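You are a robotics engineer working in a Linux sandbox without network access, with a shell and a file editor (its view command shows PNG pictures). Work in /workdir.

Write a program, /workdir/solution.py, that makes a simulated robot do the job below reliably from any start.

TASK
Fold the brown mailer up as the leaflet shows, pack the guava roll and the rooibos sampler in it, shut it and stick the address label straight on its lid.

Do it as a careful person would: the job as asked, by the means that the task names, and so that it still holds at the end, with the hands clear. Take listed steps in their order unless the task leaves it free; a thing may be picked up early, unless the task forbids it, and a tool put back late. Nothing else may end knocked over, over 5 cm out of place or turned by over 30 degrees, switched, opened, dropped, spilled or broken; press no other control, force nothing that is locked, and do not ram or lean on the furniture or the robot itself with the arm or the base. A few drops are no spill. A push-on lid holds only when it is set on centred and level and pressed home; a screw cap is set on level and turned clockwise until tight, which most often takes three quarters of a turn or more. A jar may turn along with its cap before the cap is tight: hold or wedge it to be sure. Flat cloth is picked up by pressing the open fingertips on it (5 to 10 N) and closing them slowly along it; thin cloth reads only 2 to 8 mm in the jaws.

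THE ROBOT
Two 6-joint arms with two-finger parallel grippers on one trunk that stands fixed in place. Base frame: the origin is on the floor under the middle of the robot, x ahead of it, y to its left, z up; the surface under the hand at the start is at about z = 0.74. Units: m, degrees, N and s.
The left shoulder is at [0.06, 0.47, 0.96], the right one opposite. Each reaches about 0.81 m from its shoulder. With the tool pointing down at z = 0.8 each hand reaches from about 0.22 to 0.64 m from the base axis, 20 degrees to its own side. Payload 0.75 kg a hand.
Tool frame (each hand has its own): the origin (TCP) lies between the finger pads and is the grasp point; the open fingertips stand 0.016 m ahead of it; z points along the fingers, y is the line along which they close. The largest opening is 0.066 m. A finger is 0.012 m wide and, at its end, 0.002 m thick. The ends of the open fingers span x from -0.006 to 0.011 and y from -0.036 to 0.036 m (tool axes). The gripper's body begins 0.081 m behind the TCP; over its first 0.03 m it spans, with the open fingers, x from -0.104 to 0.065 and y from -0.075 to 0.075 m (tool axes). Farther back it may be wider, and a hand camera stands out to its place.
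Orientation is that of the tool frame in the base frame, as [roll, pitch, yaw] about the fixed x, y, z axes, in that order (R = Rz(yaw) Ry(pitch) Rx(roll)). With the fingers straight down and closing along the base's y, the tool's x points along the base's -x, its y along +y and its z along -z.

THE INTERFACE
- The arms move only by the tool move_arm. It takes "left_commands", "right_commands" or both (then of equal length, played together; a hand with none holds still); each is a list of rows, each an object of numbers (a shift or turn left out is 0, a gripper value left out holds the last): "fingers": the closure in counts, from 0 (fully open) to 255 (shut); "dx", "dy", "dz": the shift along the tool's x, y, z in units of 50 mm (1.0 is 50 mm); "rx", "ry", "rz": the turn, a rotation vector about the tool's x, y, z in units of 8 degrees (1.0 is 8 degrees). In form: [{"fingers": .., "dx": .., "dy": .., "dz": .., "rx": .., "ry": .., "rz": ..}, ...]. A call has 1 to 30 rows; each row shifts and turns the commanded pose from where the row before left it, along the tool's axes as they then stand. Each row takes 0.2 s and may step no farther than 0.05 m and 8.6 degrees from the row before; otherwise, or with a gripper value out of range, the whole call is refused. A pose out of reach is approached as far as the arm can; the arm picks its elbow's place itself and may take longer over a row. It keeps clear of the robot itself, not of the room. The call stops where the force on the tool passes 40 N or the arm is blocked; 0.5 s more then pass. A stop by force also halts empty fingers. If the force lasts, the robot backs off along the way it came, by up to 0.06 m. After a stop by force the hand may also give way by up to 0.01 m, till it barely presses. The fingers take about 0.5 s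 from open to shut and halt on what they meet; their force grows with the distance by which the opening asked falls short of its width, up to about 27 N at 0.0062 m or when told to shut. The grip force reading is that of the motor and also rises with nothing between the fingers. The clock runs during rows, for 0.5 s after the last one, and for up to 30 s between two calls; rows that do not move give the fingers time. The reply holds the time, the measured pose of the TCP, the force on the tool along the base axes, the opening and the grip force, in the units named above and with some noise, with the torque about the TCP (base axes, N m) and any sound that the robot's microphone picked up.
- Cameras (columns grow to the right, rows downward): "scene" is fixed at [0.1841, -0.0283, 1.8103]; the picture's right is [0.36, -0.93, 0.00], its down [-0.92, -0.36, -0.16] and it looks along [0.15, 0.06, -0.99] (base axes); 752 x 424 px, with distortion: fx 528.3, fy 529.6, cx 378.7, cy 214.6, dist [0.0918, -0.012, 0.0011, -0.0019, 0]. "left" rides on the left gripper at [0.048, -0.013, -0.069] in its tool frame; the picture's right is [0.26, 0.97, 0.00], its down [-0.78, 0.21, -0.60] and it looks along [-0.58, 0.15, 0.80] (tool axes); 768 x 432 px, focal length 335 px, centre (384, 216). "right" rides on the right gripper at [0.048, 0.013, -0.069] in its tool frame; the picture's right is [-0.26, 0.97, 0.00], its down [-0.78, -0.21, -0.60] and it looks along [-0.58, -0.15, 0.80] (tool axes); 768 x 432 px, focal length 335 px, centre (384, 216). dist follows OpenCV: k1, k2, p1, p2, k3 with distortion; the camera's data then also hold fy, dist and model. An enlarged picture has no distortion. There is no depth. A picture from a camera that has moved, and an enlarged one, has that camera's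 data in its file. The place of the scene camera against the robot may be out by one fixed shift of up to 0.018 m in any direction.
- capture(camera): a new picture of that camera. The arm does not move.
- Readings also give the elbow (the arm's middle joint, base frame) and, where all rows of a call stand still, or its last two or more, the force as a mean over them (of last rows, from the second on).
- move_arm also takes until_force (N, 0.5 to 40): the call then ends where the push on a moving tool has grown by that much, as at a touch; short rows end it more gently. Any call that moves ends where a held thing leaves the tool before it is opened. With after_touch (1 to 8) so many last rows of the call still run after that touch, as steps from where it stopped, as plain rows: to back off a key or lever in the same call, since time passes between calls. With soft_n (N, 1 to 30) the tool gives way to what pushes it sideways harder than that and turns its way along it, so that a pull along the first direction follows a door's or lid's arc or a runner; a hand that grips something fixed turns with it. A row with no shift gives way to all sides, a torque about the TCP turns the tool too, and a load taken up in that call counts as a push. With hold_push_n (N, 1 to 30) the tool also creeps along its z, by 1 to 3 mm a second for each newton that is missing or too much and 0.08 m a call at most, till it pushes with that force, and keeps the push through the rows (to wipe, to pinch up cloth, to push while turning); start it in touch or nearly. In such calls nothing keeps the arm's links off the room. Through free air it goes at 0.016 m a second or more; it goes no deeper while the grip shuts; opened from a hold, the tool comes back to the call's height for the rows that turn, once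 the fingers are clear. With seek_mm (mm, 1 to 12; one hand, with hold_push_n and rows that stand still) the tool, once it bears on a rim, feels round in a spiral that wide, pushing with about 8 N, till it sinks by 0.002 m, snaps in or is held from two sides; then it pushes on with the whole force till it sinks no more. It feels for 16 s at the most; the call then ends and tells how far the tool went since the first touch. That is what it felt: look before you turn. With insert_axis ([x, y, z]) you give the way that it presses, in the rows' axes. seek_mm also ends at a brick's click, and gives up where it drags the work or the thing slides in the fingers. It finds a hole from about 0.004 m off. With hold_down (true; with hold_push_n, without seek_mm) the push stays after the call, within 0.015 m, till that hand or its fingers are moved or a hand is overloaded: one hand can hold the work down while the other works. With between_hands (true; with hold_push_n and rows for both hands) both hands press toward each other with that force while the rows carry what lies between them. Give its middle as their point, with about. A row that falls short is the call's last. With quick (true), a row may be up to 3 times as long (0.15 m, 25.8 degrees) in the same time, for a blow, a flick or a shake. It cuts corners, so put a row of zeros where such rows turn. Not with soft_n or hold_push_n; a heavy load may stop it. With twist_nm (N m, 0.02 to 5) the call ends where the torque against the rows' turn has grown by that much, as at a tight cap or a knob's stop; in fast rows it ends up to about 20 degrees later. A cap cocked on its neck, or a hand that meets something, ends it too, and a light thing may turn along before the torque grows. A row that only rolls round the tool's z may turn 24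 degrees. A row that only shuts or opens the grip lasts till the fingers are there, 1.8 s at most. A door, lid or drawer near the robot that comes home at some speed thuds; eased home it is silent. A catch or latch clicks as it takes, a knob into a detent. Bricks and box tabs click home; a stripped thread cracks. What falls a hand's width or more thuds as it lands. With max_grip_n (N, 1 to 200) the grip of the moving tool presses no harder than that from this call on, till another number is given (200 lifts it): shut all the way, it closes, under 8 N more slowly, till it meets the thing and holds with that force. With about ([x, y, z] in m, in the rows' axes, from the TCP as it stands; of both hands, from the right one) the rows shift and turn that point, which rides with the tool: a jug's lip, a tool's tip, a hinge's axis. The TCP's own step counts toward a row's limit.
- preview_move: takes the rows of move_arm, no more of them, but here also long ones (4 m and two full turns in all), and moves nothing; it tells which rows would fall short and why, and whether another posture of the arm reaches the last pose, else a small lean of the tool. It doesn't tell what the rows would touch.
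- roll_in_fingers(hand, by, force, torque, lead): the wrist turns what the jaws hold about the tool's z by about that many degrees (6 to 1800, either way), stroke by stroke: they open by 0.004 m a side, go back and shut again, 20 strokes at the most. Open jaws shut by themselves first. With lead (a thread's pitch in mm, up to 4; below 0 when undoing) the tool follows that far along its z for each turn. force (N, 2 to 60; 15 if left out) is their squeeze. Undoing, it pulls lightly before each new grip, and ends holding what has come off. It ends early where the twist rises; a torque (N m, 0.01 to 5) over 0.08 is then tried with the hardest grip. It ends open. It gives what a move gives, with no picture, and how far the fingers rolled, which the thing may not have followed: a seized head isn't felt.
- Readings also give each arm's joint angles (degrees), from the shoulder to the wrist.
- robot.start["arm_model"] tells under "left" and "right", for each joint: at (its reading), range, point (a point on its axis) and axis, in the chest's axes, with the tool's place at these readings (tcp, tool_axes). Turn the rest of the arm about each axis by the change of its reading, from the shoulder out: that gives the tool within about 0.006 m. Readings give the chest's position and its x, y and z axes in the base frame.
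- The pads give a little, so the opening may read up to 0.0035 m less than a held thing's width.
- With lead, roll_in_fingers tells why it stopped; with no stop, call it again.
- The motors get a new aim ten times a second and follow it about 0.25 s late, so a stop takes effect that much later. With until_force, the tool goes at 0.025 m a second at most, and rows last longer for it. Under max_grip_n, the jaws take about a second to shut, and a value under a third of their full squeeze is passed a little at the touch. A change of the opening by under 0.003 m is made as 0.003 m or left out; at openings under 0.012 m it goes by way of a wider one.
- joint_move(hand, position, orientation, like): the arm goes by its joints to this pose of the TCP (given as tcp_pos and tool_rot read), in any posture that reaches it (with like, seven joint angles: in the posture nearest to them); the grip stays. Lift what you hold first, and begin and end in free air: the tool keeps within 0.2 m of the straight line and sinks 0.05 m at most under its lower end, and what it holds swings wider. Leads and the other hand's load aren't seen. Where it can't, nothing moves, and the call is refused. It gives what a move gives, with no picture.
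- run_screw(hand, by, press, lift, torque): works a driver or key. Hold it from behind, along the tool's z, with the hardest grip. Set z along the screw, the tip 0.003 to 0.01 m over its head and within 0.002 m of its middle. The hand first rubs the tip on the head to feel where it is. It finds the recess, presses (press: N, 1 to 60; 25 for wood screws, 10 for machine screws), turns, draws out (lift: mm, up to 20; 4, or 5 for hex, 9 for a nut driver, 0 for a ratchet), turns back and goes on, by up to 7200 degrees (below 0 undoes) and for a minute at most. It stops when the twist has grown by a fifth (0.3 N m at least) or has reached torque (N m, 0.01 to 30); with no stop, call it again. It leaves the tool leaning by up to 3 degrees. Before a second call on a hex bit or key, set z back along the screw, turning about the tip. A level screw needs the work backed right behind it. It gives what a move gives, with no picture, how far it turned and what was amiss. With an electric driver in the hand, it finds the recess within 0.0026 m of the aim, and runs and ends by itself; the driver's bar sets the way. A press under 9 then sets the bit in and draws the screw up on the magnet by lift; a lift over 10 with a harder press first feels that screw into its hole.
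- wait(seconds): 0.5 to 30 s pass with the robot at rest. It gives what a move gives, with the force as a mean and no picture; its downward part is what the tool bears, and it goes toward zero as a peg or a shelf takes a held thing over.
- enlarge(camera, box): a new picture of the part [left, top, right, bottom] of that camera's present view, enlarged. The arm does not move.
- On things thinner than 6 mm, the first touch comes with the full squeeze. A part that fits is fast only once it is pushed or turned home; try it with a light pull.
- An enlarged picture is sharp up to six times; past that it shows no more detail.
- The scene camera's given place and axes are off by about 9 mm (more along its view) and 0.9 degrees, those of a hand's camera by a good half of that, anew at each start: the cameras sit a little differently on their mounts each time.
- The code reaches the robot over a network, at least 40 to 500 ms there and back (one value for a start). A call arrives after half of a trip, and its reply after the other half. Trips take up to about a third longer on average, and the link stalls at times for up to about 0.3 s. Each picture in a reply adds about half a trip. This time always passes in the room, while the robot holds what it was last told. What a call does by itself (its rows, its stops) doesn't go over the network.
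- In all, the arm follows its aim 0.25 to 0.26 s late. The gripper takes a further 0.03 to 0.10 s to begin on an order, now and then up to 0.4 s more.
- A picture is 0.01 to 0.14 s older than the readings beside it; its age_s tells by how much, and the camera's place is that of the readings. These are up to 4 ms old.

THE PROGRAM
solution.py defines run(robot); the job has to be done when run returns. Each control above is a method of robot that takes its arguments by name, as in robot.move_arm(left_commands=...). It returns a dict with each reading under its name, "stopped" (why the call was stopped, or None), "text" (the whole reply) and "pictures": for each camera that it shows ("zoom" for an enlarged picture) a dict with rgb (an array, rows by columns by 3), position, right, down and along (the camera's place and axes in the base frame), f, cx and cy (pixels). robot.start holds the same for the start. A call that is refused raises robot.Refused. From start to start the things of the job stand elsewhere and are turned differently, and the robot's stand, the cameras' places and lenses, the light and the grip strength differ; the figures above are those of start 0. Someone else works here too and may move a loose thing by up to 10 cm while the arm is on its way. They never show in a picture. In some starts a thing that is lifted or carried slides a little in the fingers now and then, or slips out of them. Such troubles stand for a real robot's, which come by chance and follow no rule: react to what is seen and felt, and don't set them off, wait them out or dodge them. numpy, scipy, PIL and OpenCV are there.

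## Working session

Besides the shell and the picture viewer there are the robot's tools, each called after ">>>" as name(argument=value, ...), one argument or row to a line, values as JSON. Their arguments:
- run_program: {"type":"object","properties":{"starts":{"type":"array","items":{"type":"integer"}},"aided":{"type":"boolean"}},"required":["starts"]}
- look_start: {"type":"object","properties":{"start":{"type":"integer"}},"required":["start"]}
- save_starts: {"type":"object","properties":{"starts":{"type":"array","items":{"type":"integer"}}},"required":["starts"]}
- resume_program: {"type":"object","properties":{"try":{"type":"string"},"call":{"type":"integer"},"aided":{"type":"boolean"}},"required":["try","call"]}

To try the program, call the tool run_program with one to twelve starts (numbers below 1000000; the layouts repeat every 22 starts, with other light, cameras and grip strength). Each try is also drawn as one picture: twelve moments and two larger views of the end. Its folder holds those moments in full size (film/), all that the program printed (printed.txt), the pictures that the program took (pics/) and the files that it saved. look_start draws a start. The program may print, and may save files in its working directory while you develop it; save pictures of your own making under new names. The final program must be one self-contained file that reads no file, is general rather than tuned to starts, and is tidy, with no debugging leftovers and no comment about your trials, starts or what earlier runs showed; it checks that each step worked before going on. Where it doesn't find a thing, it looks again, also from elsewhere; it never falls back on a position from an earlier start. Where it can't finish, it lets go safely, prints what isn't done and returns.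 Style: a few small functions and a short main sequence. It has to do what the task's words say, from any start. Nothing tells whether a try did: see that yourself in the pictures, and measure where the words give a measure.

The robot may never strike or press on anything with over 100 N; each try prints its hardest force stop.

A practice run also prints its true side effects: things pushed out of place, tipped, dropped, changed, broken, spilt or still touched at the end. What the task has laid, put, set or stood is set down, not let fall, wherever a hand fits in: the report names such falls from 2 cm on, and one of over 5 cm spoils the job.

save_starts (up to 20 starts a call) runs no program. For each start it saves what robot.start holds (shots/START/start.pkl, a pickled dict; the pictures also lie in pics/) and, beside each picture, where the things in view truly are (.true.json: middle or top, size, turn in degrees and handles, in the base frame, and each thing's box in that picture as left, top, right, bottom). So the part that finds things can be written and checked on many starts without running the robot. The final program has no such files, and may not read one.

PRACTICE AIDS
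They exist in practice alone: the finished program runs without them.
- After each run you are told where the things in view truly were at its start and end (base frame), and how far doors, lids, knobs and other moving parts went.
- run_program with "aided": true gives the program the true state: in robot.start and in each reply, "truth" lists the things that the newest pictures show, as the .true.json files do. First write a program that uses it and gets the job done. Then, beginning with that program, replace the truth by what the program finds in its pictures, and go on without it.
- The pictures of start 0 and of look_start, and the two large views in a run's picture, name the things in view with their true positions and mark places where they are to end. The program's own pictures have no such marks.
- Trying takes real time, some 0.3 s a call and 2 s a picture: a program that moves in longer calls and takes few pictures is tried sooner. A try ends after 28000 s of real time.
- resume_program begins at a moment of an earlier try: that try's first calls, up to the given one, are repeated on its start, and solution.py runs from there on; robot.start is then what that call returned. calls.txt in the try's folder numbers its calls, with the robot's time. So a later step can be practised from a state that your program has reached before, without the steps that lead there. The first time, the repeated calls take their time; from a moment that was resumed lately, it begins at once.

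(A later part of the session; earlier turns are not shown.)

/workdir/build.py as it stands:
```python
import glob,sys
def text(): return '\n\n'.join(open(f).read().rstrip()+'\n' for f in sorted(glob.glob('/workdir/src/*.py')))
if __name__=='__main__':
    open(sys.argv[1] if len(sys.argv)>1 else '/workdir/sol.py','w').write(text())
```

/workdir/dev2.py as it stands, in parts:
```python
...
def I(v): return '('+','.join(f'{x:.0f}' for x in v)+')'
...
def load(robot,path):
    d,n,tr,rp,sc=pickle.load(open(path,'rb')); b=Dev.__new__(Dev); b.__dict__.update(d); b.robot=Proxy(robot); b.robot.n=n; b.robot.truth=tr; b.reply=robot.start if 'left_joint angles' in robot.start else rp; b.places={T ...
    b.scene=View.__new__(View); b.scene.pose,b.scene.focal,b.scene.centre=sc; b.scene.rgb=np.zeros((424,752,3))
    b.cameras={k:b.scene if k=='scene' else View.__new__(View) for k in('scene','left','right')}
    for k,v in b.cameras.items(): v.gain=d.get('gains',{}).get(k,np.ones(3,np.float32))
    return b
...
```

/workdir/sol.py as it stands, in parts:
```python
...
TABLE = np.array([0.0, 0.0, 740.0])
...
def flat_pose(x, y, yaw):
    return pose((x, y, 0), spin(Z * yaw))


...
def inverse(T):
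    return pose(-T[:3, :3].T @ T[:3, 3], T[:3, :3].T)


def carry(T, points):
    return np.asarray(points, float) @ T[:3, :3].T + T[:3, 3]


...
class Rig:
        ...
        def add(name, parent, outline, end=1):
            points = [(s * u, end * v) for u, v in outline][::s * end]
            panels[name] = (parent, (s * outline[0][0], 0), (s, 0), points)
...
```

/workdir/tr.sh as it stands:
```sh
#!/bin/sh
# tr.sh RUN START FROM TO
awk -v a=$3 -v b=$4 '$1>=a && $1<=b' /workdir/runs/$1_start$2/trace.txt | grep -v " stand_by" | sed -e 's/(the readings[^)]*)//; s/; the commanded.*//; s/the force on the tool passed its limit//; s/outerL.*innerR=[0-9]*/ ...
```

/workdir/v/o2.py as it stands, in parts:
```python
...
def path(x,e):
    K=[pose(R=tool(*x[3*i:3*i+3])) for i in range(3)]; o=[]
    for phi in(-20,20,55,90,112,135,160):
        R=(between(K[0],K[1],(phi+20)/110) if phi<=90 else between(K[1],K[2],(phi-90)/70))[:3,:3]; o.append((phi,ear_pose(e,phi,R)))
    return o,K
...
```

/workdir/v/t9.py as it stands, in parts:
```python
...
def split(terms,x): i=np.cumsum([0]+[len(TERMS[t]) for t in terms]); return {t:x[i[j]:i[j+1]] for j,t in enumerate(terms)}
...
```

```bash
cd /workdir && for s in 244 246 237; do echo == $s; grep -n "## 1[34]" runs/077_start$s/trace.txt; a=$(grep "## 13" runs/077_start$s/trace.txt | cut -d' ' -f1); ./tr.sh 077 $s $a $((a+48)) 170; done
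```

```text
== 244
377:771 ## 13 shut the lid t=910 box (393,15,-89)
395:807 ## 14 stick the label on t=934 box (413,21,-90)
771 ## 13 shut the lid t=910 box (393,15,-89)
774 shut_l:1440 LOOK [-0.9 -4.1  0.3] 0.96 wallb=90 lid=27 wingL=106 wallf=90  flap=82 wingR=108 | LG=103 LWT=87 LbE=90 LfE=90 LiW=92 LoW=90 RG=104 RWT=89 RfE=90 RoW=90
776 shut_l:1441 R(116,19,163)e(1,1,-1)F(7,-15,0)g65.6 B(1,4,1,-0) 
778 shut_l:1442 R(14,11,138)e(-1,3,4)F(-13,18,-1)g65.6 B(1,4,1,-0) 
780 guide:756 R(16,-3,127)e(1,0,0)F(-13,17,-3)g65.6 B(1,3,1,-0) Lid=33 
782 guide:756 R(15,-16,110)e(-0,1,2)F(-12,13,-3)g62.9 B(1,3,1,-1) Lid=46 Tuck=88 
784 guide:756 R(12,-16,103)e(-3,-2,5)F(-10,9,-2)g48.5 B(-0,5,1,-0) Lid=52 Tuck=108 
786 guide:756 R(9,-13,107)e(0,0,0)F(3,-3,-0)g39.3 B(-2,12,1,-1) Tuck=111  STOP stopped in row 2 (right hand): the held thing left the tool
788 guide:756 R(12,-12,102)e(-3,-1,9)F(-1,-2,7)g39.6 B(-0,14,1,-0) Lid=55 
790 guide:756 R(13,-15,90)e(-2,1,8)F(-9,9,-2)g39.3 B(1,18,1,-0) Lid=64 
792 guide:756 R(11,-17,80)e(-4,1,9)F(-6,7,-2)g39.1 B(-1,21,1,-0) Lid=70 Tuck=108 
794 guide:756 R(13,-29,81)e(-2,5,8)F(9,-8,4)g66.0 B(-0,18,1,-0) Tuck=102 
796 guide:756 R(13,-30,76)e(-2,5,8)F(9,-8,5)g66.0 B(-0,18,1,-0) Lid=78 Tuck=99 
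798 guide:756 R(13,-31,69)e(-2,4,8)F(-1,3,6)g66.0 B(-0,18,1,-0) Lid=84 Tuck=95 
800 shut_l:1447 R(15,-34,60)e(0,2,-0)F(2,-2,13)g66.0 B(2,16,1,-1) Lid=91 Tuck=89 
802 shut_l:1449 R(15,-35,115)e(0,1,5)F(1,0,-7)g65.8 B(5,14,1,-1) 
807 shut_l:1451 LOOK [-2.1 -3.1  0.6] 1.0 wallb=90 lid=104 wingL=106 wallf=89  flap=82 wingR=108 | LG=103 LWT=87 LbE=90 LfE=90 LiW=92 LoW=90 RG=103 RWT=89 RfE=90 RiW=90 R
807 ## 14 stick the label on t=934 box (413,21,-90)
810 stick_:1530 LOOK [-3.7 -3.1  0.8] 0.99 wallb=90 lid=102 wingL=106 wallf=90  flap=82 wingR=108 | LG=103 LWT=87 LbE=90 LfE=90 LiW=92 LoW=90 RG=103 RWT=89 RfE=90 RiW=90 
812 find:896 R(423,-175,266)e(1,-1,-4)F(-3,8,2)g65.8 B(4,3,1,-1) 
814 find:897 SPOT addre True (303,-417,-73) true (305,-417,75,-74,0)
816 peel_l:1490 R(481,-114,142)e(-1,-2,-3)F(-1,-0,6)g65.8 B(4,3,1,-1) 
817 peel_l:1491 SPOT addre True (306,-418,-73) true (305,-417,75,-74,0)
819 peel_l:1494 R(444,-129,82)e(-2,-2,-2)F(-0,1,7)g59.8 B(4,3,1,-1) 
== 246
353:721 ## 13 shut the lid t=859 box (391,70,-90)
372:759 ## 14 stick the label on t=885 box (405,72,-90)
721 ## 13 shut the lid t=859 box (391,70,-90)
724 shut_l:1440 LOOK [-1.6 -1.2  0.4] 0.98 wallb=90 lid=27 wingL=102 wallf=89  flap=84 wingR=105 | LG=103 LWT=83 LbE=90 LfE=90 LiW=96 LoW=90 RG=103 RWT=91 RfE=90 RoW=90
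726 shut_l:1441 R(116,20,163)e(1,2,-1)F(10,-17,-1)g65.8 B(2,1,1,-0) 
728 shut_l:1442 R(14,9,136)e(-1,1,2)F(10,-11,2)g65.8 B(2,1,1,-0) 
730 guide:756 R(16,-3,119)e(1,0,-8)F(-6,6,-0)g65.8 B(2,1,1,-0) Lid=39 
732 guide:756 R(16,-15,109)e(1,2,1)F(-14,16,-2)g62.9 B(2,1,1,-0) Lid=47 Tuck=91 
734 guide:756 R(14,-17,102)e(-1,-3,3)F(-14,12,-1)g48.6 B(1,1,1,-0) Lid=52 Tuck=113 
736 guide:756 R(11,-13,106)e(0,0,0)F(-1,0,1)g39.0 B(-0,9,1,-1)  STOP stopped in row 2 (right hand): the held thing left the tool
738 guide:756 R(11,-13,106)e(0,0,0)F(-7,7,3)g39.3 B(-0,9,1,-1)  STOP stopped in row 1 (right hand): the held thing left the tool
740 guide:756 R(12,-10,105)e(-3,1,11)F(9,-10,5)g39.3 B(-1,11,1,-1) 
742 guide:756 R(12,-15,91)e(-3,1,9)F(-12,10,-2)g39.3 B(-0,13,1,-0) Lid=62 
744 guide:756 R(12,-17,79)e(-3,1,8)F(-11,8,-4)g39.3 B(-1,14,1,-0) Lid=70 
746 guide:756 R(14,-28,85)e(-1,6,11)F(10,-8,4)g66.0 B(1,11,1,-1) Tuck=103 
748 guide:756 R(13,-30,79)e(-2,6,11)F(12,-9,5)g66.0 B(1,11,1,-1) Lid=75 
750 guide:756 R(13,-31,71)e(-2,5,10)F(-0,4,6)g66.0 B(1,11,1,-1) Lid=82 Tuck=96 
752 shut_l:1447 R(16,-34,61)e(1,1,1)F(-7,5,11)g66.0 B(3,9,1,-1) Lid=91 Tuck=91 
754 shut_l:1449 R(16,-33,114)e(1,3,4)F(0,-0,-7)g66.0 B(5,8,1,-1) 
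759 shut_l:1451 LOOK [-1.8 -2.1  0.2] 0.99 wallb=90 lid=89 wingL=102 wallf=89  flap=85 wingR=105 | LG=103 LWT=83 LfE=90 LiW=96 LoW=90 RG=103 RWT=91 RfE=90 RiW=89 RoW=90
759 ## 14 stick the label on t=885 box (405,72,-90)
762 stick_:1530 LOOK [-1.7 -2.   0.2] 0.99 wallb=90 lid=89 wingL=102 wallf=89  flap=86 wingR=105 | LG=103 LWT=83 LfE=90 LiW=96 LoW=90 RG=103 RWT=91 RfE=90 RiW=89 RoW=90
764 find:896 R(471,-168,267)e(-0,-1,-3)F(-4,9,3)g66.0 B(2,2,1,-0) 
766 find:897 SPOT addre True (468,-254,-99) true (467,-257,75,-99,0)
768 peel_l:1490 R(363,41,149)e(-1,-1,3)F(5,-8,0)g66.0 B(2,2,1,-0) 
769 peel_l:1491 SPOT addre True (467,-257,-99) true (467,-257,75,-99,0)
== 237
378:774 ## 13 shut the lid t=1006 box (391,-7,-90)
396:810 ## 14 stick the label on t=1034 box (405,-2,-90)
774 ## 13 shut the lid t=1006 box (391,-7,-90)
777 shut_l:1440 LOOK [-2.5 -2.5  0.2] 0.99 wallb=90 lid=26 wingL=100 wallf=89  flap=83 wingR=91 | LG=103 LWT=89 LbE=90 LfE=90 LiW=90 LoW=90 RG=104 RWT=90 RoW=90
779 shut_l:1441 R(116,20,166)e(1,2,2)F(6,-15,-0)g65.9 B(3,2,1,-1) 
781 shut_l:1442 R(16,9,135)e(1,1,1)F(-12,19,-4)g65.9 B(3,2,1,-1) 
783 guide:756 R(15,-1,128)e(0,2,1)F(-10,17,-4)g65.9 B(3,2,1,-1) Lid=33 
785 guide:756 R(15,-15,112)e(0,2,3)F(-11,13,-2)g63.1 B(2,1,1,-1) Lid=46 Tuck=89 
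787 guide:756 R(12,-15,105)e(-3,-1,6)F(-9,10,-2)g48.4 B(3,3,1,-1) Lid=51 Tuck=109 
789 guide:756 R(12,-12,103)e(0,0,0)F(1,-1,2)g38.8 B(2,10,1,0) Lid=54 Tuck=116  STOP stopped in row 2 (right hand): the held thing left the tool
791 guide:756 R(13,-11,101)e(-2,0,8)F(2,-5,8)g38.6 B(2,12,1,0) 
793 guide:756 R(12,-14,91)e(-3,2,8)F(-9,9,-2)g38.4 B(2,14,1,0) Lid=64 
795 guide:756 R(12,-17,79)e(-3,1,8)F(-4,5,-1)g38.4 B(2,15,1,0) Lid=71 
797 guide:756 R(13,-28,81)e(-2,6,7)F(8,-7,4)g65.9 B(3,13,1,-1) Tuck=102 
799 guide:756 R(13,-31,76)e(-2,5,7)F(7,-7,4)g65.9 B(3,12,1,-1) Lid=79 Tuck=99 
801 guide:756 R(13,-32,67)e(-2,4,7)F(-1,2,7)g65.9 B(3,12,1,-1) Lid=86 Tuck=94 
803 shut_l:1447 R(15,-34,61)e(0,2,1)F(-1,3,18)g65.9 B(3,11,1,-1) Lid=91 Tuck=89 
805 shut_l:1449 R(15,-33,114)e(-0,3,4)F(-1,-0,-7)g65.9 B(6,9,1,-1) 
810 shut_l:1451 LOOK [-3.3 -3.2  0.1] 0.99 wallb=90 lid=99 wingL=100 wallf=89  flap=83 wingR=91 | LG=103 LWT=89 LbE=90 LfE=90 LiW=90 LoW=90 RWT=90 RfE=90 RiW=89 RoW=90
810 ## 14 stick the label on t=1034 box (405,-2,-90)
813 stick_:1530 LOOK [-3.2 -3.1  0.1] 0.99 wallb=91 lid=89 wingL=100 wallf=89  flap=86 wingR=91 | LG=103 LWT=89 LbE=90 LfE=90 LiW=90 LoW=90 RWT=90 RfE=90 RiW=89 RoW=90
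815 find:896 R(398,-165,269)e(-1,-2,-1)F(-4,7,2)g65.9 B(3,3,1,0) 
817 find:897 SPOT addre True (299,-431,-86) true (299,-433,75,-87,0)
819 peel_l:1490 R(468,-115,143)e(-3,-0,-2)F(-1,0,6)g65.9 B(3,3,1,0) 
820 peel_l:1491 SPOT addre True (300,-432,-86) true (299,-433,75,-87,0)
822 peel_l:1494 R(428,-124,83)e(-4,-1,-2)F(2,1,8)g60.1 B(3,3,1,0) 
```

```bash
cd /workdir && cat src/c_mailer.py; cat v/state_at.py | head -30
```

```text
# ---------------------------------------------------------------- the mailer

def mirrored(half):
    return half + [(-u, v) for u, v in half[::-1]]


def mailer_panels():
    """name: (parent, a point on its crease, the way it points when flat, outline when flat)."""
    panels = {
        "floor": (None, (0, 0), (1, 0), mirrored([(93.3, -56.6), (93.3, 56.6)])),
        ("wall", FRONT): ("floor", (0, -56.6), (0, -1),
                          mirrored([(3, -105.9), (8, -108.6), (11, -115.9), (90, -115.9), (90, -56.6)])),
        ("wall", BACK): ("floor", (0, 56.6), (0, 1), mirrored([(90, 56.6), (90, 115.6)])),
        "lid": (("wall", BACK), (0, 115.6), (0, 1), mirrored([(82.3, 115.6), (82.3, 225.1)])),
        "flap": ("lid", (0, 225.1), (0, 1),
                 mirrored([(77.5, 225.1), (77.5, 256.5), (75.8, 264.8), (71.1, 271.9), (64, 276.6), (55.5, 278.3)])),
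    }
    ear = [(90, 60.3), (139, 60.3), (143, 64), (143, 98), (118.5, 112), (90, 113.5)]
    wing = [(82.3, 116.8), (94, 120), (103, 126), (113, 135.5), (122.5, 148.5), (132.3, 165), (132.3, 201.5),
            (82.3, 219)]
    inner = [(159.2, -54), (216.8, -51.3), (216.8, -40), (219.6, -38.5), (219.6, -21), (216.8, -19.5)]
    for s in (LEFT, RIGHT):
        def add(name, parent, outline, end=1):
            points = [(s * u, end * v) for u, v in outline][::s * end]
            panels[name] = (parent, (s * outline[0][0], 0), (s, 0), points)
        for end in (FRONT, BACK):
            add(("ear", s, end), ("wall", end), ear, end)
        add(("wing", s), "lid", wing)
        add(("outer", s), "floor", [(93.3, -58.2), (152.4, -58.2), (152.4, 58.2), (93.3, 58.2)])
        add(("top", s), ("outer", s), [(152.4, -54.2), (159.2, -54.2), (159.2, 54.2), (152.4, 54.2)])
        add(("inner", s), ("top", s), inner + [(u, -v) for u, v in inner[::-1]])
    return panels


PANELS = mailer_panels()
CARD = 2.2


def panel_poses(angles):
    """For each panel, the pose that takes it from the flat blank to where these crease angles put it."""
    poses = {None: np.eye(4)}
    for name, (parent, crease, way, _) in PANELS.items():
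        poses[name] = poses[parent] @ turned_about(vec(*crease, CARD / 2), vec(way[1], -way[0], 0) * angles.get(name, 0))
    return poses


def mailer_solids(angles):
    poses = panel_poses(angles)
    return [(poses[name], np.array(outline), CARD) for name, (_, _, _, outline) in PANELS.items()]


def block(length, width, foot, top):
    outline = vec(length, width) / 2 * [(1, -1), (1, 1), (-1, 1), (-1, -1)]
    return [(pose(Z * foot), outline, top - foot)]


def placed(T, solids):
    """A solid is a prism: its pose, its anticlockwise outline and its thickness."""
    return [(T @ S, outline, thickness) for S, outline, thickness in solids]
import glob,re,sys
pat,keys=sys.argv[1],sys.argv[2].split(',')
for d in sorted(sum([glob.glob(f'runs/{r}_*') for r in sys.argv[3:]],[])):
    st={}
    for l in open(d+'/trace.txt'):
        old=dict(st); st.update({k:int(v) for k,v in re.findall(r' (\w+)=(-?\d+)',l.split('|')[-1])})
        if re.search(pat,l): print(d[5:],l.split()[0],(re.search(r'[LR]\(.*?\)e\(.*?\)',l) or [''])[0],*[f'{k}={old.get(k,0)}'+(f'>{st[k]}' if st.get(k,0)!=old.get(k,0) else '') for k in keys])
```

```bash
cd /workdir && for s in 244 245 246; do echo == $s;  a=$(grep "## 14" runs/077_start$s/trace.txt | cut -d' ' -f1); awk -v a=$((a-10)) '$1>=a' runs/077_start$s/trace.txt | grep -E "Lid=|LOOK|SPOT|SLIP" | sed -E 's/wallb.*(lid=[0-9]+).*\|.*(Lid=[0-9]+).*/\1 \2/; s/wallb.*(lid=[0-9]+).*\|.*/\1/' | cut -c1-130 | head -24; done; grep -h "lid turns\|flap turns" runs/077_start24[456]/*.txt | head; ls runs/077_start244
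```

```text
== 244
798 guide:756 R(13,-31,69)e(-2,4,8)F(-1,3,6)g66.0 B(-0,18,1,-0) Lid=84 Tuck=95 
800 shut_lid:1447 R(15,-34,60)e(0,2,-0)F(2,-2,13)g66.0 B(2,16,1,-1) Lid=91 Tuck=89 
807 shut_lid:1451 LOOK [-2.1 -3.1  0.6] 1.0 lid=104
810 stick_lab:1530 LOOK [-3.7 -3.1  0.8] 0.99 lid=102
814 find:897 SPOT addre True (303,-417,-73) true (305,-417,75,-74,0)
817 peel_labe:1491 SPOT addre True (306,-418,-73) true (305,-417,75,-74,0)
832 SLIP [-1.6  3.1 -0.4] true (1,3,112,-0,32)
836 label_on_:1503 SPOT addre True (415,24,-89) true (418,22,69,-89,4)
838 stick_lab:1536 L(-43,30,106)e(-3,0,-4)F(3,3,6)g0.0 B(2,3,1,-0) Lid=87 Tuck=93 
850 dab:1526 L(0,10,63)e(0,-2,3)F(-13,-12,15)g0.0 B(3,3,1,-0) Lid=91 Tuck=88 
863 stick_lab:1542 LOOK [-0.8 -3.6  0.6] 1.0 lid=101 Lid=91
865 dab:1525 L(1,3,71)e(1,1,1)F(11,13,-5)g0.0 B(1,4,1,-1) Lid=82 Tuck=96 
867 dab:1526 L(2,2,62)e(2,0,2)F(-0,2,12)g0.0 B(2,5,1,-1) Lid=91 Tuck=88 
873 dab:1525 L(2,-17,72)e(2,1,2)F(12,13,-3)g0.0 B(3,5,1,-1) Lid=84 Tuck=95 
875 dab:1526 L(2,-18,61)e(2,-0,1)F(-3,0,11)g0.0 B(4,5,1,-1) Lid=91 Tuck=88 
887 let_go:805 L(-41,-29,121)e(1,-1,-1)F(10,9,-4)g0.0 B(5,6,1,-1) Lid=82 Tuck=97 
892 stick_lab:1545 LOOK [-0.8 -3.7  0.5] 0.96 lid=99
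894 label_on_:1503 SPOT addre True (418,-1,-82) true (419,17,69,-89,8)
905 stick_lab:1530 LOOK [-1.1 -3.7  0.6] 0.95 lid=98
909 dab:1526 L(1,4,64)e(1,2,4)F(1,2,11)g65.5 B(5,5,1,-1) Lid=92 Tuck=88 
911 dab:1525 L(2,-6,70)e(2,2,0)F(11,12,-4)g66.0 B(5,5,1,-1) Lid=86 Tuck=93 
913 dab:1526 L(2,-5,63)e(2,3,3)F(-3,-1,12)g65.5 B(5,5,1,-1) Lid=92 Tuck=88 
915 dab:1525 L(1,-15,70)e(1,3,0)F(10,12,-4)g66.0 B(5,5,1,-1) Lid=86 Tuck=93 
917 dab:1526 L(1,-15,63)e(1,3,3)F(0,3,12)g65.5 B(7,6,1,-1) Lid=91 Tuck=88 
== 245
808 guide:756 R(13,-32,68)e(-2,4,8)F(-3,3,7)g65.6 B(-0,14,1,-1) Lid=84 Tuck=95 
810 shut_lid:1447 R(15,-34,60)e(0,2,-0)F(-2,2,15)g66.0 B(1,13,1,-1) Lid=91 Tuck=91 
817 shut_lid:1451 LOOK [-1.7 -4.4 -0. ] 0.99 lid=86
820 stick_lab:1530 LOOK [-1.7 -4.4 -0. ] 0.99 lid=86
824 find:897 SPOT addre True (338,-382,-103) true (339,-384,75,-103,0)
827 peel_labe:1491 SPOT addre True (336,-384,-103) true (339,-384,75,-103,0)
841 SLIP [ 0.7  6.9 -0.7] true (-0,5,115,-0,31)
843 stick_lab:1534 R(1,-24,70)e(1,3,1)F(13,-3,6)g0.1 B(2,4,1,-0) Lid=87 
845 label_on_:1503 SPOT addre True (366,44,-89) true (369,44,69,-90,1)
855 dab:1526 L(-2,24,64)e(-2,1,4)F(-9,-8,15)g0.0 B(3,4,1,-0) Lid=91 Tuck=88 
872 stick_lab:1542 LOOK [-0.8 -4.1  0.2] 0.93 lid=92 Lid=91
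878 dab:1525 L(0,-6,70)e(0,2,-0)F(9,11,-4)g0.0 B(2,4,1,0) Lid=84 Tuck=95 
880 dab:1526 L(-1,-9,62)e(-1,-1,2)F(-12,-8,16)g0.0 B(2,4,1,0) Lid=91 Tuck=89 
896 let_go:805 L(-41,-28,121)e(1,0,-1)F(10,9,-5)g0.0 B(4,6,1,0) Lid=80 Tuck=98 
901 stick_lab:1545 LOOK [ 0.  -3.8 -0.1] 0.99 lid=81
903 label_on_:1503 SPOT addre True (371,39,-91) true (371,38,71,-90,9)
== 246
750 guide:756 R(13,-31,71)e(-2,5,10)F(-0,4,6)g66.0 B(1,11,1,-1) Lid=82 Tuck=96 
752 shut_lid:1447 R(16,-34,61)e(1,1,1)F(-7,5,11)g66.0 B(3,9,1,-1) Lid=91 Tuck=91 
759 shut_lid:1451 LOOK [-1.8 -2.1  0.2] 0.99 lid=89
762 stick_lab:1530 LOOK [-1.7 -2.   0.2] 0.99 lid=89
766 find:897 SPOT addre True (468,-254,-99) true (467,-257,75,-99,0)
769 peel_labe:1491 SPOT addre True (467,-257,-99) true (467,-257,75,-99,0)
783 SLIP [-1.6  5.5  0.4] true (-1,3,116,1,32)
787 label_on_:1503 SPOT addre True (407,71,-89) true (409,69,69,-90,2)
814 stick_lab:1542 LOOK [-0.9 -1.3  0.3] 0.91 lid=88 Lid=92
838 let_go:805 L(-43,-28,117)e(-0,0,-5)F(9,11,-4)g0.0 B(4,3,1,-0) Lid=81 Tuck=97 
843 stick_lab:1545 LOOK [-1.  -1.6  0.2] 0.99 lid=81
845 label_on_:1503 SPOT addre True (412,69,-92) true (411,65,70,-90,8)
calls.txt
ck
ck0.pkl
ck1.pkl
ck10.pkl
ck11.pkl
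ck12.pkl
ck13.pkl
ck14.pkl
ck2.pkl
ck3.pkl
ck4.pkl
ck5.pkl
ck6.pkl
ck7.pkl
ck8.pkl
ck9.pkl
film
film.png
looks
pics
printed.txt
sol.py
solution.py
trace.txt
```

```bash
cd /workdir && cat > v/lid_stats.py <<'EOF'
import glob,pickle,sys,re,os
sys.path.insert(0,'/workdir'); os.chdir('/tmp')
from dev2 import *
for d in sorted(sum([glob.glob(f'/workdir/runs/{r}_*') for r in sys.argv[1:]],[])):
    if not os.path.exists(d+'/ck14.pkl'): continue
    last={}
    for f in sorted(glob.glob(d+'/looks/*.pkl')):
        if int(f[-8:-4])<560: continue
        L=pickle.load(open(f,'rb')); tr=L['truth']; m=tr['brown mailer']; B=inverse(flat_pose(*np.array(m['centre'][:2])*1000,m['yaw']))
        for k in('guava roll','rooibos sampler'):
            t=tr.get(k)
            if t and t['n']>=L['n']-2: last[k]=I([*carry(B,np.array(t['centre'])*1000-TABLE),(t['yaw']-m['yaw']+90)%180-90,t['tilt']])
    g=lambda k:tr.get('brown mailer '+k,{}).get('now')
    print(d[-12:],*last.values(),'lid',g('lid'),'flap',g('tuck flap'),'fw',g('front wall'),'bw',g('back wall'),'iw',g('left inner wall'),g('right inner wall'))
EOF
python v/lid_stats.py 071 072 074 075 077
```

```text
074_start228 (1,11,11,0,0) (1,15,29,1,0) lid 91.1 flap 88.5 fw 89.4 bw 90.9 iw 89.5 98.7
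074_start229 (0,10,11,-1,0) (1,12,29,-1,0) lid 90.4 flap 89.2 fw 89.4 bw 91.0 iw 98.7 86.2
074_start230 (2,16,11,4,0) (-2,17,29,5,0) lid 81.9 flap 96.6 fw 89.4 bw 90.9 iw 90.7 96.9
074_start235 (0,12,11,1,0) (0,15,29,1,0) lid 91.5 flap 88.1 fw 89.5 bw 90.9 iw 94.0 95.6
077_start236 (1,9,11,1,0) (-1,13,29,1,0) lid 91.1 flap 88.6 fw 89.2 bw 91.3 iw 95.0 89.2
077_start237 (0,11,11,0,0) (1,15,29,2,0) lid 91.2 flap 88.3 fw 89.5 bw 90.9 iw 90.5 89.3
077_start238 (3,11,11,2,0) (-0,11,29,2,0) lid 91.2 flap 88.3 fw 89.4 bw 91.0 iw 95.9 90.4
077_start240 (-0,10,11,0,0) (-2,12,29,1,0) lid 91.0 flap 88.6 fw 89.4 bw 91.0 iw 93.5 89.6
077_start241 (-0,11,11,-1,0) (-3,16,29,-2,0) lid 91.3 flap 88.2 fw 89.4 bw 91.1 iw 96.1 89.4
077_start242 (-3,10,11,0,0) (1,13,29,2,0) lid 91.1 flap 88.5 fw 89.4 bw 91.1 iw 93.3 89.7
077_start243 (1,12,11,0,0) (1,12,29,2,0) lid 91.1 flap 88.6 fw 89.1 bw 91.3 iw 93.2 91.0
077_start244 (2,10,11,2,0) (-2,12,29,1,0) lid 82.1 flap 96.5 fw 89.4 bw 90.9 iw 91.9 90.5
077_start245 (1,14,11,0,0) (3,19,29,0,0) lid 80.4 flap 97.6 fw 89.4 bw 91.0 iw 95.7 89.0
077_start246 (0,10,11,0,0) (-2,13,29,0,0) lid 80.8 flap 97.4 fw 89.4 bw 90.9 iw 96.0 88.7
```

View /workdir/runs/077_start246/film.png

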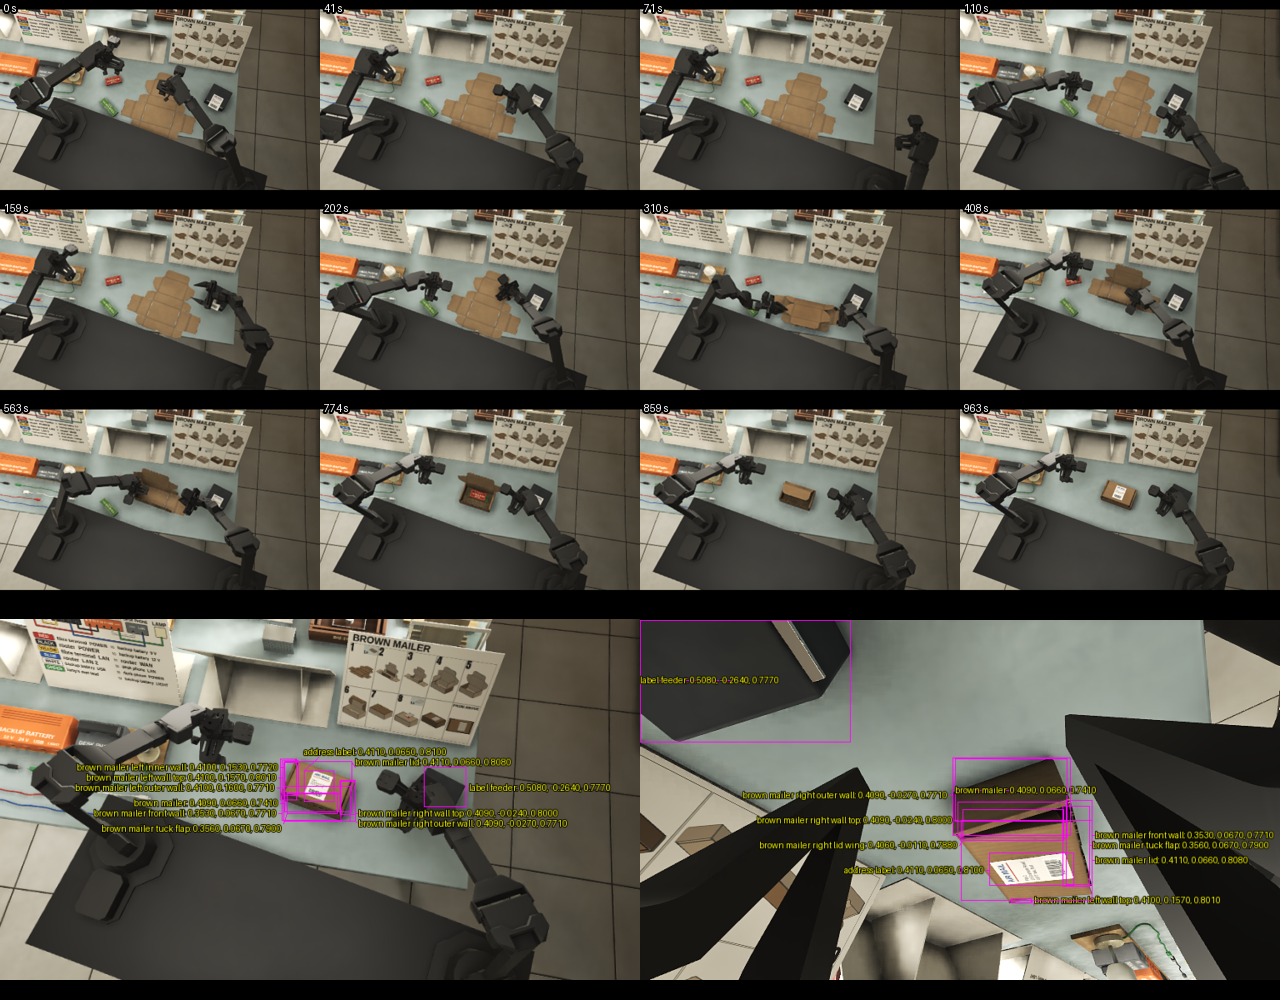

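```bash
cd /workdir && cat > v/lid_stats2.py <<'EOF'
import glob,pickle,sys,re,os
sys.path.insert(0,'/workdir'); os.chdir('/tmp')
from dev2 import *
for d in sorted(sum([glob.glob(f'/workdir/runs/{r}_*') for r in sys.argv[1:]],[])):
    if not os.path.exists(d+'/ck14.pkl'): continue
    n13=pickle.load(open(d+'/ck13.pkl','rb'))[1]; n14=pickle.load(open(d+'/ck14.pkl','rb'))[1]
    o=[];seen=set()
    for n in range(n13,n14+4):
        f=f'{d}/ck/{n}.pkl'
        if os.path.exists(f):
            tr=pickle.load(open(f,'rb'))[2]; l,t=tr['brown mailer lid'],tr['brown mailer tuck flap']
            if (l['now'],t['now']) not in seen: o.append(f"{l['now']:.0f}/{t['now']:.0f}" if l['now']<88 else f"{l['now']}/{t['now']}@{l['n']-n13}"); seen.add((l['now'],t['now']))
    T=[l for l in open(d+'/trace.txt') if int(l.split()[0])>n13 and 'heard' in l]
    print(d[-12:],o[0],'..',*o[-6:],T)
EOF
python v/lid_stats2.py 074 077
```

```text
074_start228 28/78 .. 74/102 75/101 84/95 90.1/89.5@25 91.1/88.4@27 91.1/88.5@29 []
074_start229 28/79 .. 65/107 69/105 69/103 77/100 84/95 91.1/88.5@27 []
074_start230 28/82 .. 66/110 75/107 79/99 86/93 91.1/88.4@25 91.1/88.5@29 []
074_start235 27/79 .. 64/108 70/107 71/102 80/98 86/93 91.1/88.5@27 []
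077_start236 28/86 .. 70/113 71/103 78/99 84/95 91.1/90.6@29 91.1/88.6@31 []
077_start237 28/85 .. 71/114 73/102 79/99 86/94 91.1/89.3@29 91.1/88.6@31 []
077_start238 28/85 .. 73/107 73/102 79/99 84/95 91.1/89.8@29 91.1/88.5@31 []
077_start240 28/85 .. 70/114 74/102 80/98 85/94 91.1/89.4@27 91.1/88.6@29 []
077_start241 28/86 .. 56/116 66/116 78/113 80/98 86/94 91.1/88.5@25 []
077_start242 28/84 .. 72/114 74/102 78/99 85/94 91.1/89.4@27 91.1/88.5@29 []
077_start243 28/85 .. 70/112 74/101 80/98 86/94 91.1/89.3@27 91.1/88.6@29 []
077_start244 27/82 .. 70/108 72/102 78/99 84/95 91.1/88.8@29 91.1/88.5@31 []
077_start245 28/86 .. 72/110 73/102 79/99 84/95 91.1/90.7@29 91.1/88.6@31 []
077_start246 28/86 .. 70/114 69/103 75/101 82/96 91.1/91.3@31 91.1/88.6@33 []
```

```bash
cd /workdir && cat > v/lid_stats3.py <<'EOF'
import glob,pickle,sys,re,os
sys.path.insert(0,'/workdir'); os.chdir('/tmp')
from dev2 import *
for d in sorted(sum([glob.glob(f'/workdir/runs/{r}*') for r in sys.argv[1:]],[])):
    n14=pickle.load(open(d+'/ck14.pkl','rb'))[1]
    o=[];seen=None
    for n in range(n14-8,n14+100):
        for f,g in ((f'{d}/ck/{n}.pkl',lambda p:(p[2],p[3].get('time'))),(f'{d}/looks/{n:04}.pkl',lambda p:(p['truth'],0))):
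          if os.path.exists(f):
            tr,tm=g(pickle.load(open(f,'rb'))); l,t=tr['brown mailer lid'],tr['brown mailer tuck flap']
            if l['n']!=seen: o.append(f"{l['n']}:{l['now']}"); seen=l['n']
    print(d[-12:],*o)
EOF
python v/lid_stats3.py 074_start230 077_start24[456] 077_start237; ./tr.sh 077 246 783 845 130
```

```text
074_start230 825:91.1 827:91.1 837:91.1 839:91.1 841:91.1 842:91.1 848:91.1 850:91.1 852:91.2 854:91.2 856:91.1 858:91.2 860:91.2 862:91.1 864:91.3 866:91.3 868:91.3 870:91.3 872:91.5 874:91.5 876:91.5 878:91.5 880:91.5 882:91.5 884:91.5 886:91.5 888:91.5 890:91.5 893:91.5 895:91.4 897:91.5 899:85.0 901:91.5 903:86.3 905:91.5 907:86.4 909:91.5 911:85.9 913:91.5 915:91.5 917:81.9
077_start237 803:91.1 805:91.1 815:91.1 817:91.1 819:91.1 820:91.1 822:91.1 824:91.1 826:91.1 829:91.1 831:91.1 833:91.1 835:91.1 837:90.8 839:90.8 841:90.7 843:90.7 845:91.2 847:90.8 849:91.3 851:91.3 853:91.3 855:91.5 857:91.5 859:91.5 861:91.5 863:91.5 866:91.5 868:91.5 870:91.5 872:91.4 874:91.5 876:91.4 878:91.5 880:91.3 882:91.5 884:91.4 886:91.5 888:91.5 890:91.2
077_start244 800:91.1 802:91.1 812:91.1 814:91.1 816:91.1 817:91.1 819:91.1 821:91.1 823:91.1 826:91.1 828:91.1 830:91.1 832:91.1 834:90.8 836:90.6 838:86.6 840:86.5 842:87.4 844:87.5 846:88.6 848:88.7 850:91.3 852:91.3 854:91.4 856:91.4 858:91.4 860:91.4 863:91.4 865:82.0 867:91.4 869:91.0 871:91.4 873:83.6 875:91.4 877:91.1 879:91.4 881:90.5 883:91.4 885:91.5 887:81.5
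077_start245 810:91.1 812:91.1 822:91.1 824:91.1 826:91.1 827:91.1 829:91.1 831:91.1 833:91.1 835:91.1 837:91.1 839:91.1 841:91.1 843:86.9 845:87.3 847:87.3 849:87.3 851:88.8 853:88.8 855:91.1 857:91.2 859:91.3 861:91.4 863:91.4 865:91.4 867:91.4 869:91.4 872:91.4 874:91.2 876:91.5 878:84.3 880:91.3 882:90.7 884:91.4 886:89.9 888:91.4 890:91.2 892:91.4 894:91.5 896:80.4
077_start246 752:91.1 754:91.1 764:91.1 766:91.1 768:91.1 769:91.1 775:91.1 777:91.1 779:91.1 781:91.1 783:91.1 785:90.4 787:90.4 789:90.0 791:89.8 793:89.4 795:89.3 797:91.3 799:91.2 801:91.3 803:91.5 805:91.5 807:91.5 809:91.5 811:91.5 814:91.5 816:91.4 818:91.5 820:90.6 822:91.5 824:90.5 826:91.5 828:90.4 830:91.5 832:90.2 834:91.5 836:91.5 838:80.8
783 SLIP [-1.6  5.5  0.4] true (-1,3,116,1,32)
785 stick_:1534 R(1,-24,69)e(-0,2,0)F(17,-5,5)g0.3 B(2,2,1,-0) 
787 label_:1503 SPOT addre True (407,71,-89) true (409,69,69,-90,2)
789 stick_:1536 L(-41,29,104)e(-1,-1,-6)F(1,2,5)g0.0 B(2,2,1,-0) 
791 dab:1525 L(1,33,70)e(1,-1,-0)F(-9,-11,4)g0.0 B(2,2,1,-0) 
793 dab:1526 L(2,34,65)e(2,-0,5)F(-6,-6,14)g0.0 B(2,2,1,-0) 
795 dab:1525 L(1,23,69)e(1,-0,-1)F(10,14,-6)g0.0 B(2,2,1,-0) 
797 dab:1526 L(2,22,64)e(2,-1,4)F(-6,-6,15)g0.0 B(3,2,1,-0) Tuck=88 
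799 dab:1525 L(1,13,66)e(1,1,-4)F(10,13,-5)g0.0 B(3,2,1,-0) 
801 dab:1526 L(2,13,64)e(2,1,4)F(-5,-1,14)g0.0 B(3,2,1,-0) 
803 stick_:1538 R(3,-19,73)e(1,4,-3)F(-9,1,-8)g16.1 B(3,2,1,-0) 
805 guide:756 R(3,-44,76)e(1,2,-4)F(-21,5,-9)g16.1 B(3,2,1,-0) 
807 guide:756 R(4,-61,91)e(2,2,-4)F(-19,4,-9)g16.1 B(3,2,1,-0) 
809 stick_:1540 R(3,-63,161)e(2,0,-3)F(-2,1,-6)g16.1 B(3,2,1,-0) 
814 stick_:1542 LOOK [-0.9 -1.3  0.3] 0.91 wallb=91 lid=88 wingL=102 wallf=90  flap=86 wingR=105 | LG=103 LWT=83 LbE=90 LiW=96 Lid
816 dab:1525 L(3,1,68)e(3,-1,-2)F(9,13,-6)g0.0 B(1,1,1,-0) 
818 dab:1526 L(4,1,63)e(4,-1,3)F(-3,-2,12)g0.0 B(2,2,1,-0) 
820 dab:1525 L(1,-8,69)e(1,0,-1)F(9,13,-6)g0.0 B(2,2,1,-0) 
822 dab:1526 L(1,-8,63)e(1,-0,3)F(-2,-0,13)g0.0 B(3,3,1,-0) 
824 dab:1525 L(1,-16,68)e(1,2,-2)F(9,12,-5)g0.0 B(3,3,1,-0) 
826 dab:1526 L(2,-17,63)e(2,1,3)F(-5,-1,14)g0.0 B(4,3,1,-0) 
828 dab:1525 L(2,-28,68)e(2,-1,-2)F(9,12,-6)g0.0 B(4,3,1,-0) 
830 dab:1526 L(3,-28,62)e(3,-1,2)F(-1,0,12)g0.0 B(4,3,1,-0) 
832 dab:1525 L(2,-35,66)e(2,1,-4)F(8,11,-7)g0.0 B(4,3,1,-0) 
834 dab:1526 L(2,-35,61)e(2,1,1)F(-3,-2,14)g0.0 B(5,4,1,-0) 
836 let_go:801 L(3,-35,62)e(3,1,2)F(-3,-1,7)g0.0 B(5,4,1,-0) 
838 let_go:805 L(-43,-28,117)e(-0,0,-5)F(9,11,-4)g0.0 B(4,3,1,-0) Lid=81 Tuck=97 
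843 stick_:1545 LOOK [-1.  -1.6  0.2] 0.99 wallb=91 lid=81 wingL=99 wallf=89  flap=90 wingR=102 | LG=103 LWT=83 LfE=90 LiW=96 LoW=
845 label_:1503 SPOT addre True (412,69,-92) true (411,65,70,-90,8)
```

```bash
cd /workdir && ./tr.sh 077 236 728 760 150; echo; ./tr.sh 077 243 815 890 170; cat v/t_show.py; cat v/lk.py
```

```text
729 shut_l:1451 LOOK [-2.6  0.7  0.3] 0.99 wallb=90 lid=92 wingL=98 wallf=89  flap=85 wingR=105 | LG=103 LWT=84 LbE=90 LfE=90 LiW=95 LoW=90 RG=103 RWT
729 ## 14 stick the label on t=856 box (402,22,-87)
732 stick_:1530 LOOK [-2.   0.5  0.3] 1.0 wallb=91 lid=89 wingL=98 wallf=89  flap=87 wingR=105 | LG=103 LWT=84 LbE=90 LfE=90 LiW=95 LoW=90 RG=103 RWT=
734 find:896 R(414,-182,268)e(1,-0,-2)F(-4,9,3)g66.0 B(2,-1,1,-1) 
736 find:897 SPOT addre True (510,-328,-92) true (507,-332,75,-92,0)
738 peel_l:1490 R(392,75,146)e(0,0,1)F(2,-11,1)g66.0 B(2,-1,1,-1) 
739 peel_l:1491 SPOT addre True (511,-330,-92) true (507,-332,75,-92,0)
741 peel_l:1494 R(352,73,85)e(-2,-0,1)F(-1,2,5)g58.9 B(2,-1,1,-1) 
743 peel_l:1497 R(353,67,85)e(0,0,-0)F(-4,12,-0)g0.3 B(2,-1,1,-1) 
745 peel_l:1498 R(356,97,160)e(-0,-0,-0)F(-1,1,-8)g0.3 B(2,-1,1,-1) 
747 label_:1510 R(1,-19,134)e(1,1,-1)F(14,-3,3)g0.3 B(2,-1,1,-1) 
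749 label_:1512 L(-116,24,176)e(-6,-1,-14)F(-14,-12,-4)g65.7 B(2,-1,1,-1) 
751 label_:1513 R(-1,-19,127)e(-1,1,2)F(3,-1,4)g0.3 B(2,-1,1,-1) 
753 SLIP None true (2,-4,116,-2,32)
753 !! Trying to stick the label on: the fingers do not have the label
755 let_go:801 L(-112,24,178)e(-2,-1,-12)F(-9,-8,-4)g65.7 B(2,-1,1,-1) 
759 let_go:801 R(-1,-19,127)e(-1,1,2)F(3,-2,4)g0.3 B(2,-1,1,-1) 

815 guide:756 R(12,-34,68)e(-3,2,7)F(-4,4,7)g65.7 B(1,8,1,-1) Lid=86 Tuck=94 
817 shut_l:1447 R(14,-36,61)e(-1,0,0)F(3,-1,13)g66.1 B(2,7,1,-1) Lid=91 Tuck=89 
819 shut_l:1449 R(14,-36,112)e(-1,-0,2)F(2,-2,-6)g65.7 B(4,6,1,-1) 
824 shut_l:1451 LOOK [-2.4 -0.3 -0.1] 0.98 wallb=90 lid=93 wingL=101 wallf=89  flap=83 wingR=100 | LG=103 LWT=86 LbE=90 LfE=90 LiW=93 LoW=90 RG=103 RWT=88 RbE=90 RfE=90 R
824 ## 14 stick the label on t=1092 box (401,8,-91)
827 stick_:1530 LOOK [-6.  -0.2 -0.1] 0.99 wallb=90 lid=93 wingL=101 wallf=89  flap=83 wingR=100 | LG=103 LWT=86 LbE=90 LfE=90 LiW=93 LoW=90 RG=103 RWT=88 RfE=90 RiW=91 R
829 find:896 R(415,-154,268)e(-0,-0,-2)F(-4,8,3)g65.7 B(6,0,1,0) 
831 find:897 SPOT addre True (242,-457,-96) true (241,-460,75,-96,0)
833 shove:915 R(421,-175,167)e(-2,-2,-1)F(1,2,5)g0.0 B(6,0,1,0) 
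835 shove:916 R(420,-174,77)e(-4,-1,-1)F(-2,1,7)g0.0 B(6,0,1,0) 
837 shove:918 R(422,-175,71)e(-6,-52,13)F(-2,1,6)g0.0 B(6,0,1,0)  SHORT right hand would fall short: row 3, 4, 5 (row 3: the arm would meet the robot's body; short by 0.0
839 shove:919 R(422,-175,71)e(-5,-42,-97)F(-1,2,7)g0.0 B(6,0,1,0)  SHORT right hand would fall short: row 1 (row 1: the arm would meet the robot's body; short by 0.013 m 
841 find:896 R(412,-200,165)e(-3,-47,-105)F(1,1,-8)g66.1 B(6,0,1,0) 
843 find:897 SPOT addre True (252,-457,-100) true (253,-459,75,-100,0)
845 peel_l:1490 R(500,-166,123)e(-8,-6,-22)F(-2,9,2)g66.1 B(6,0,1,0)  SHORT right hand would fall short: row 11 (row 11: the arm would meet the robot's body; short by 0.0
846 peel_l:1491 SPOT addre True (253,-456,-100) true (253,-459,75,-100,0)
848 peel_l:1494 R(482,-161,115)e(14,-2,31)F(2,-1,8)g63.1 B(6,0,1,0)  SHORT right hand would fall short: row 5, 6, 7, 8 (row 5: the arm would meet the robot's body; short 
850 peel_l:1497 R(481,-161,113)e(14,4,28)F(1,0,7)g60.0 B(6,0,1,0)  SHORT right hand would fall short: row 1, 3, 4 (row 1: the arm would meet the robot's body; short by 0.
852 peel_l:1498 R(487,-129,187)e(16,6,27)F(-1,-5,-7)g0.0 B(6,0,1,0) 
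855 label_:1510 R(26,-4,151)e(26,16,16)F(15,-3,3)g0.0 B(6,0,1,0) 
857 label_:1512 L(-112,24,190)e(-2,-1,-0)F(-12,-13,-4)g66.1 B(6,0,1,0) 
859 label_:1513 R(6,-14,129)e(6,6,4)F(14,-3,4)g0.0 B(6,0,1,0) 
861 SLIP None true (474,-139,75,-9,0)
861 !! Trying to stick the label on: the fingers do not have the label
863 let_go:801 L(-112,24,189)e(-2,-1,-1)F(-12,-13,-5)g66.1 B(6,0,1,0) 
867 let_go:801 R(6,-14,129)e(6,6,4)F(15,-3,3)g0.0 B(6,0,1,0) 
869 let_go:805 R(6,-82,163)e(6,6,5)F(-15,3,-4)g0.0 B(6,0,1,0) 
874 stick_:1530 LOOK [-1.1 -0.3 -0.3] 0.99 wallb=91 lid=88 wingL=101 wallf=89  flap=86 wingR=100 | LG=103 LWT=86 LbE=90 LfE=90 LiW=93 LoW=90 RWT=88 RbE=90 RfE=90 RiW=91 R
876 find:896 R(409,-151,271)e(-1,1,1)F(-4,8,4)g66.1 B(1,0,1,0) 
878 find:897 SPOT addre True (254,-456,-100) true (253,-459,75,-100,0)
880 shove:915 R(417,-155,169)e(1,1,1)F(1,1,6)g0.0 B(1,0,1,0) 
882 shove:916 R(417,-156,81)e(0,-0,3)F(1,2,6)g0.0 B(1,0,1,0) 
884 shove:918 R(416,-157,59)e(0,0,0)F(0,-3,10)g0.0 B(1,0,1,0)  STOP stopped in row 10 (right hand):  at 57 N 
884 !! Trying to stick the label on: stopped in row 10 (right hand):  at 57 N 
886 let_go:801 L(-261,-26,159)e(-1,-1,-1)F(-1,-2,0)g66.1 B(1,0,1,0) 
890 let_go:801 R(417,-157,59)e(1,0,0)F(2,-10,9)g0.0 B(1,0,1,0) 
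from lk import *
run=sys.argv[1]; rows=[]
for a in sys.argv[2:]:
    s,n=map(int,a.split(':')); d=load(run,s,n); box,ang=d['after']; S=placed(box,mailer_solids(ang))
    rows.append(np.hstack([cv2.resize(draw(v,(S,(0,255,0))),(560,315),interpolation=cv2.INTER_AREA) for v in d['views']]))
    rows.append(np.hstack([cv2.resize(cv2.cvtColor((v.scores(card_looks).clip(-1,1)*127+128).astype(np.uint8),cv2.COLOR_GRAY2BGR),(560,315),interpolation=cv2.INTER_AREA) for v in d['views']]))
cv2.imwrite('/tmp/m.png',np.vstack(rows))
"""helpers to reload looks"""
import sys,pickle,types,glob
sys.path.insert(0,'/workdir')
import build
sol=types.ModuleType('sol'); sys.modules['sol']=sol; exec(compile(build.text(),'sol.py','exec'),sol.__dict__)
from sol import *
from mont import mont
np.set_printoptions(suppress=True,linewidth=200,precision=1)
THINGS={t.name:t for t in(GUAVA,ROOIBOS,LABEL)}
def load(run,start,n):
    return loadf(f'/workdir/runs/{run}_start{start}/looks/{n:04}.pkl')
def loadf(f):
    d=pickle.load(open(f,'rb')); vs=[]
    for j,p,fo,c in d['views']:
        v=View.__new__(View); v.rgb=cv2.imdecode(j,1)[...,::-1].astype(np.float32); v.pose,v.focal,v.centre,v.gain,v.scored=p,fo,c,np.ones(3,np.float32),{}
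        vs.append(v)
    d['views']=vs; return d
def true_at(d,name):
    t=d['truth'][name]; c=np.array(t['centre'])*1000-TABLE
    return flat_pose(c[0],c[1],t['yaw']),c[2]
def draw(v,*sets):
    im=np.ascontiguousarray(v.rgb[...,::-1].clip(0,255).astype(np.uint8))
    for solids,col in sets:
        for f in v.faces(solids): cv2.polylines(im,[np.round(f*8).clip(-1e5,1e5).astype(np.int32)],True,col,1,cv2.LINE_AA,3)
    return im
```

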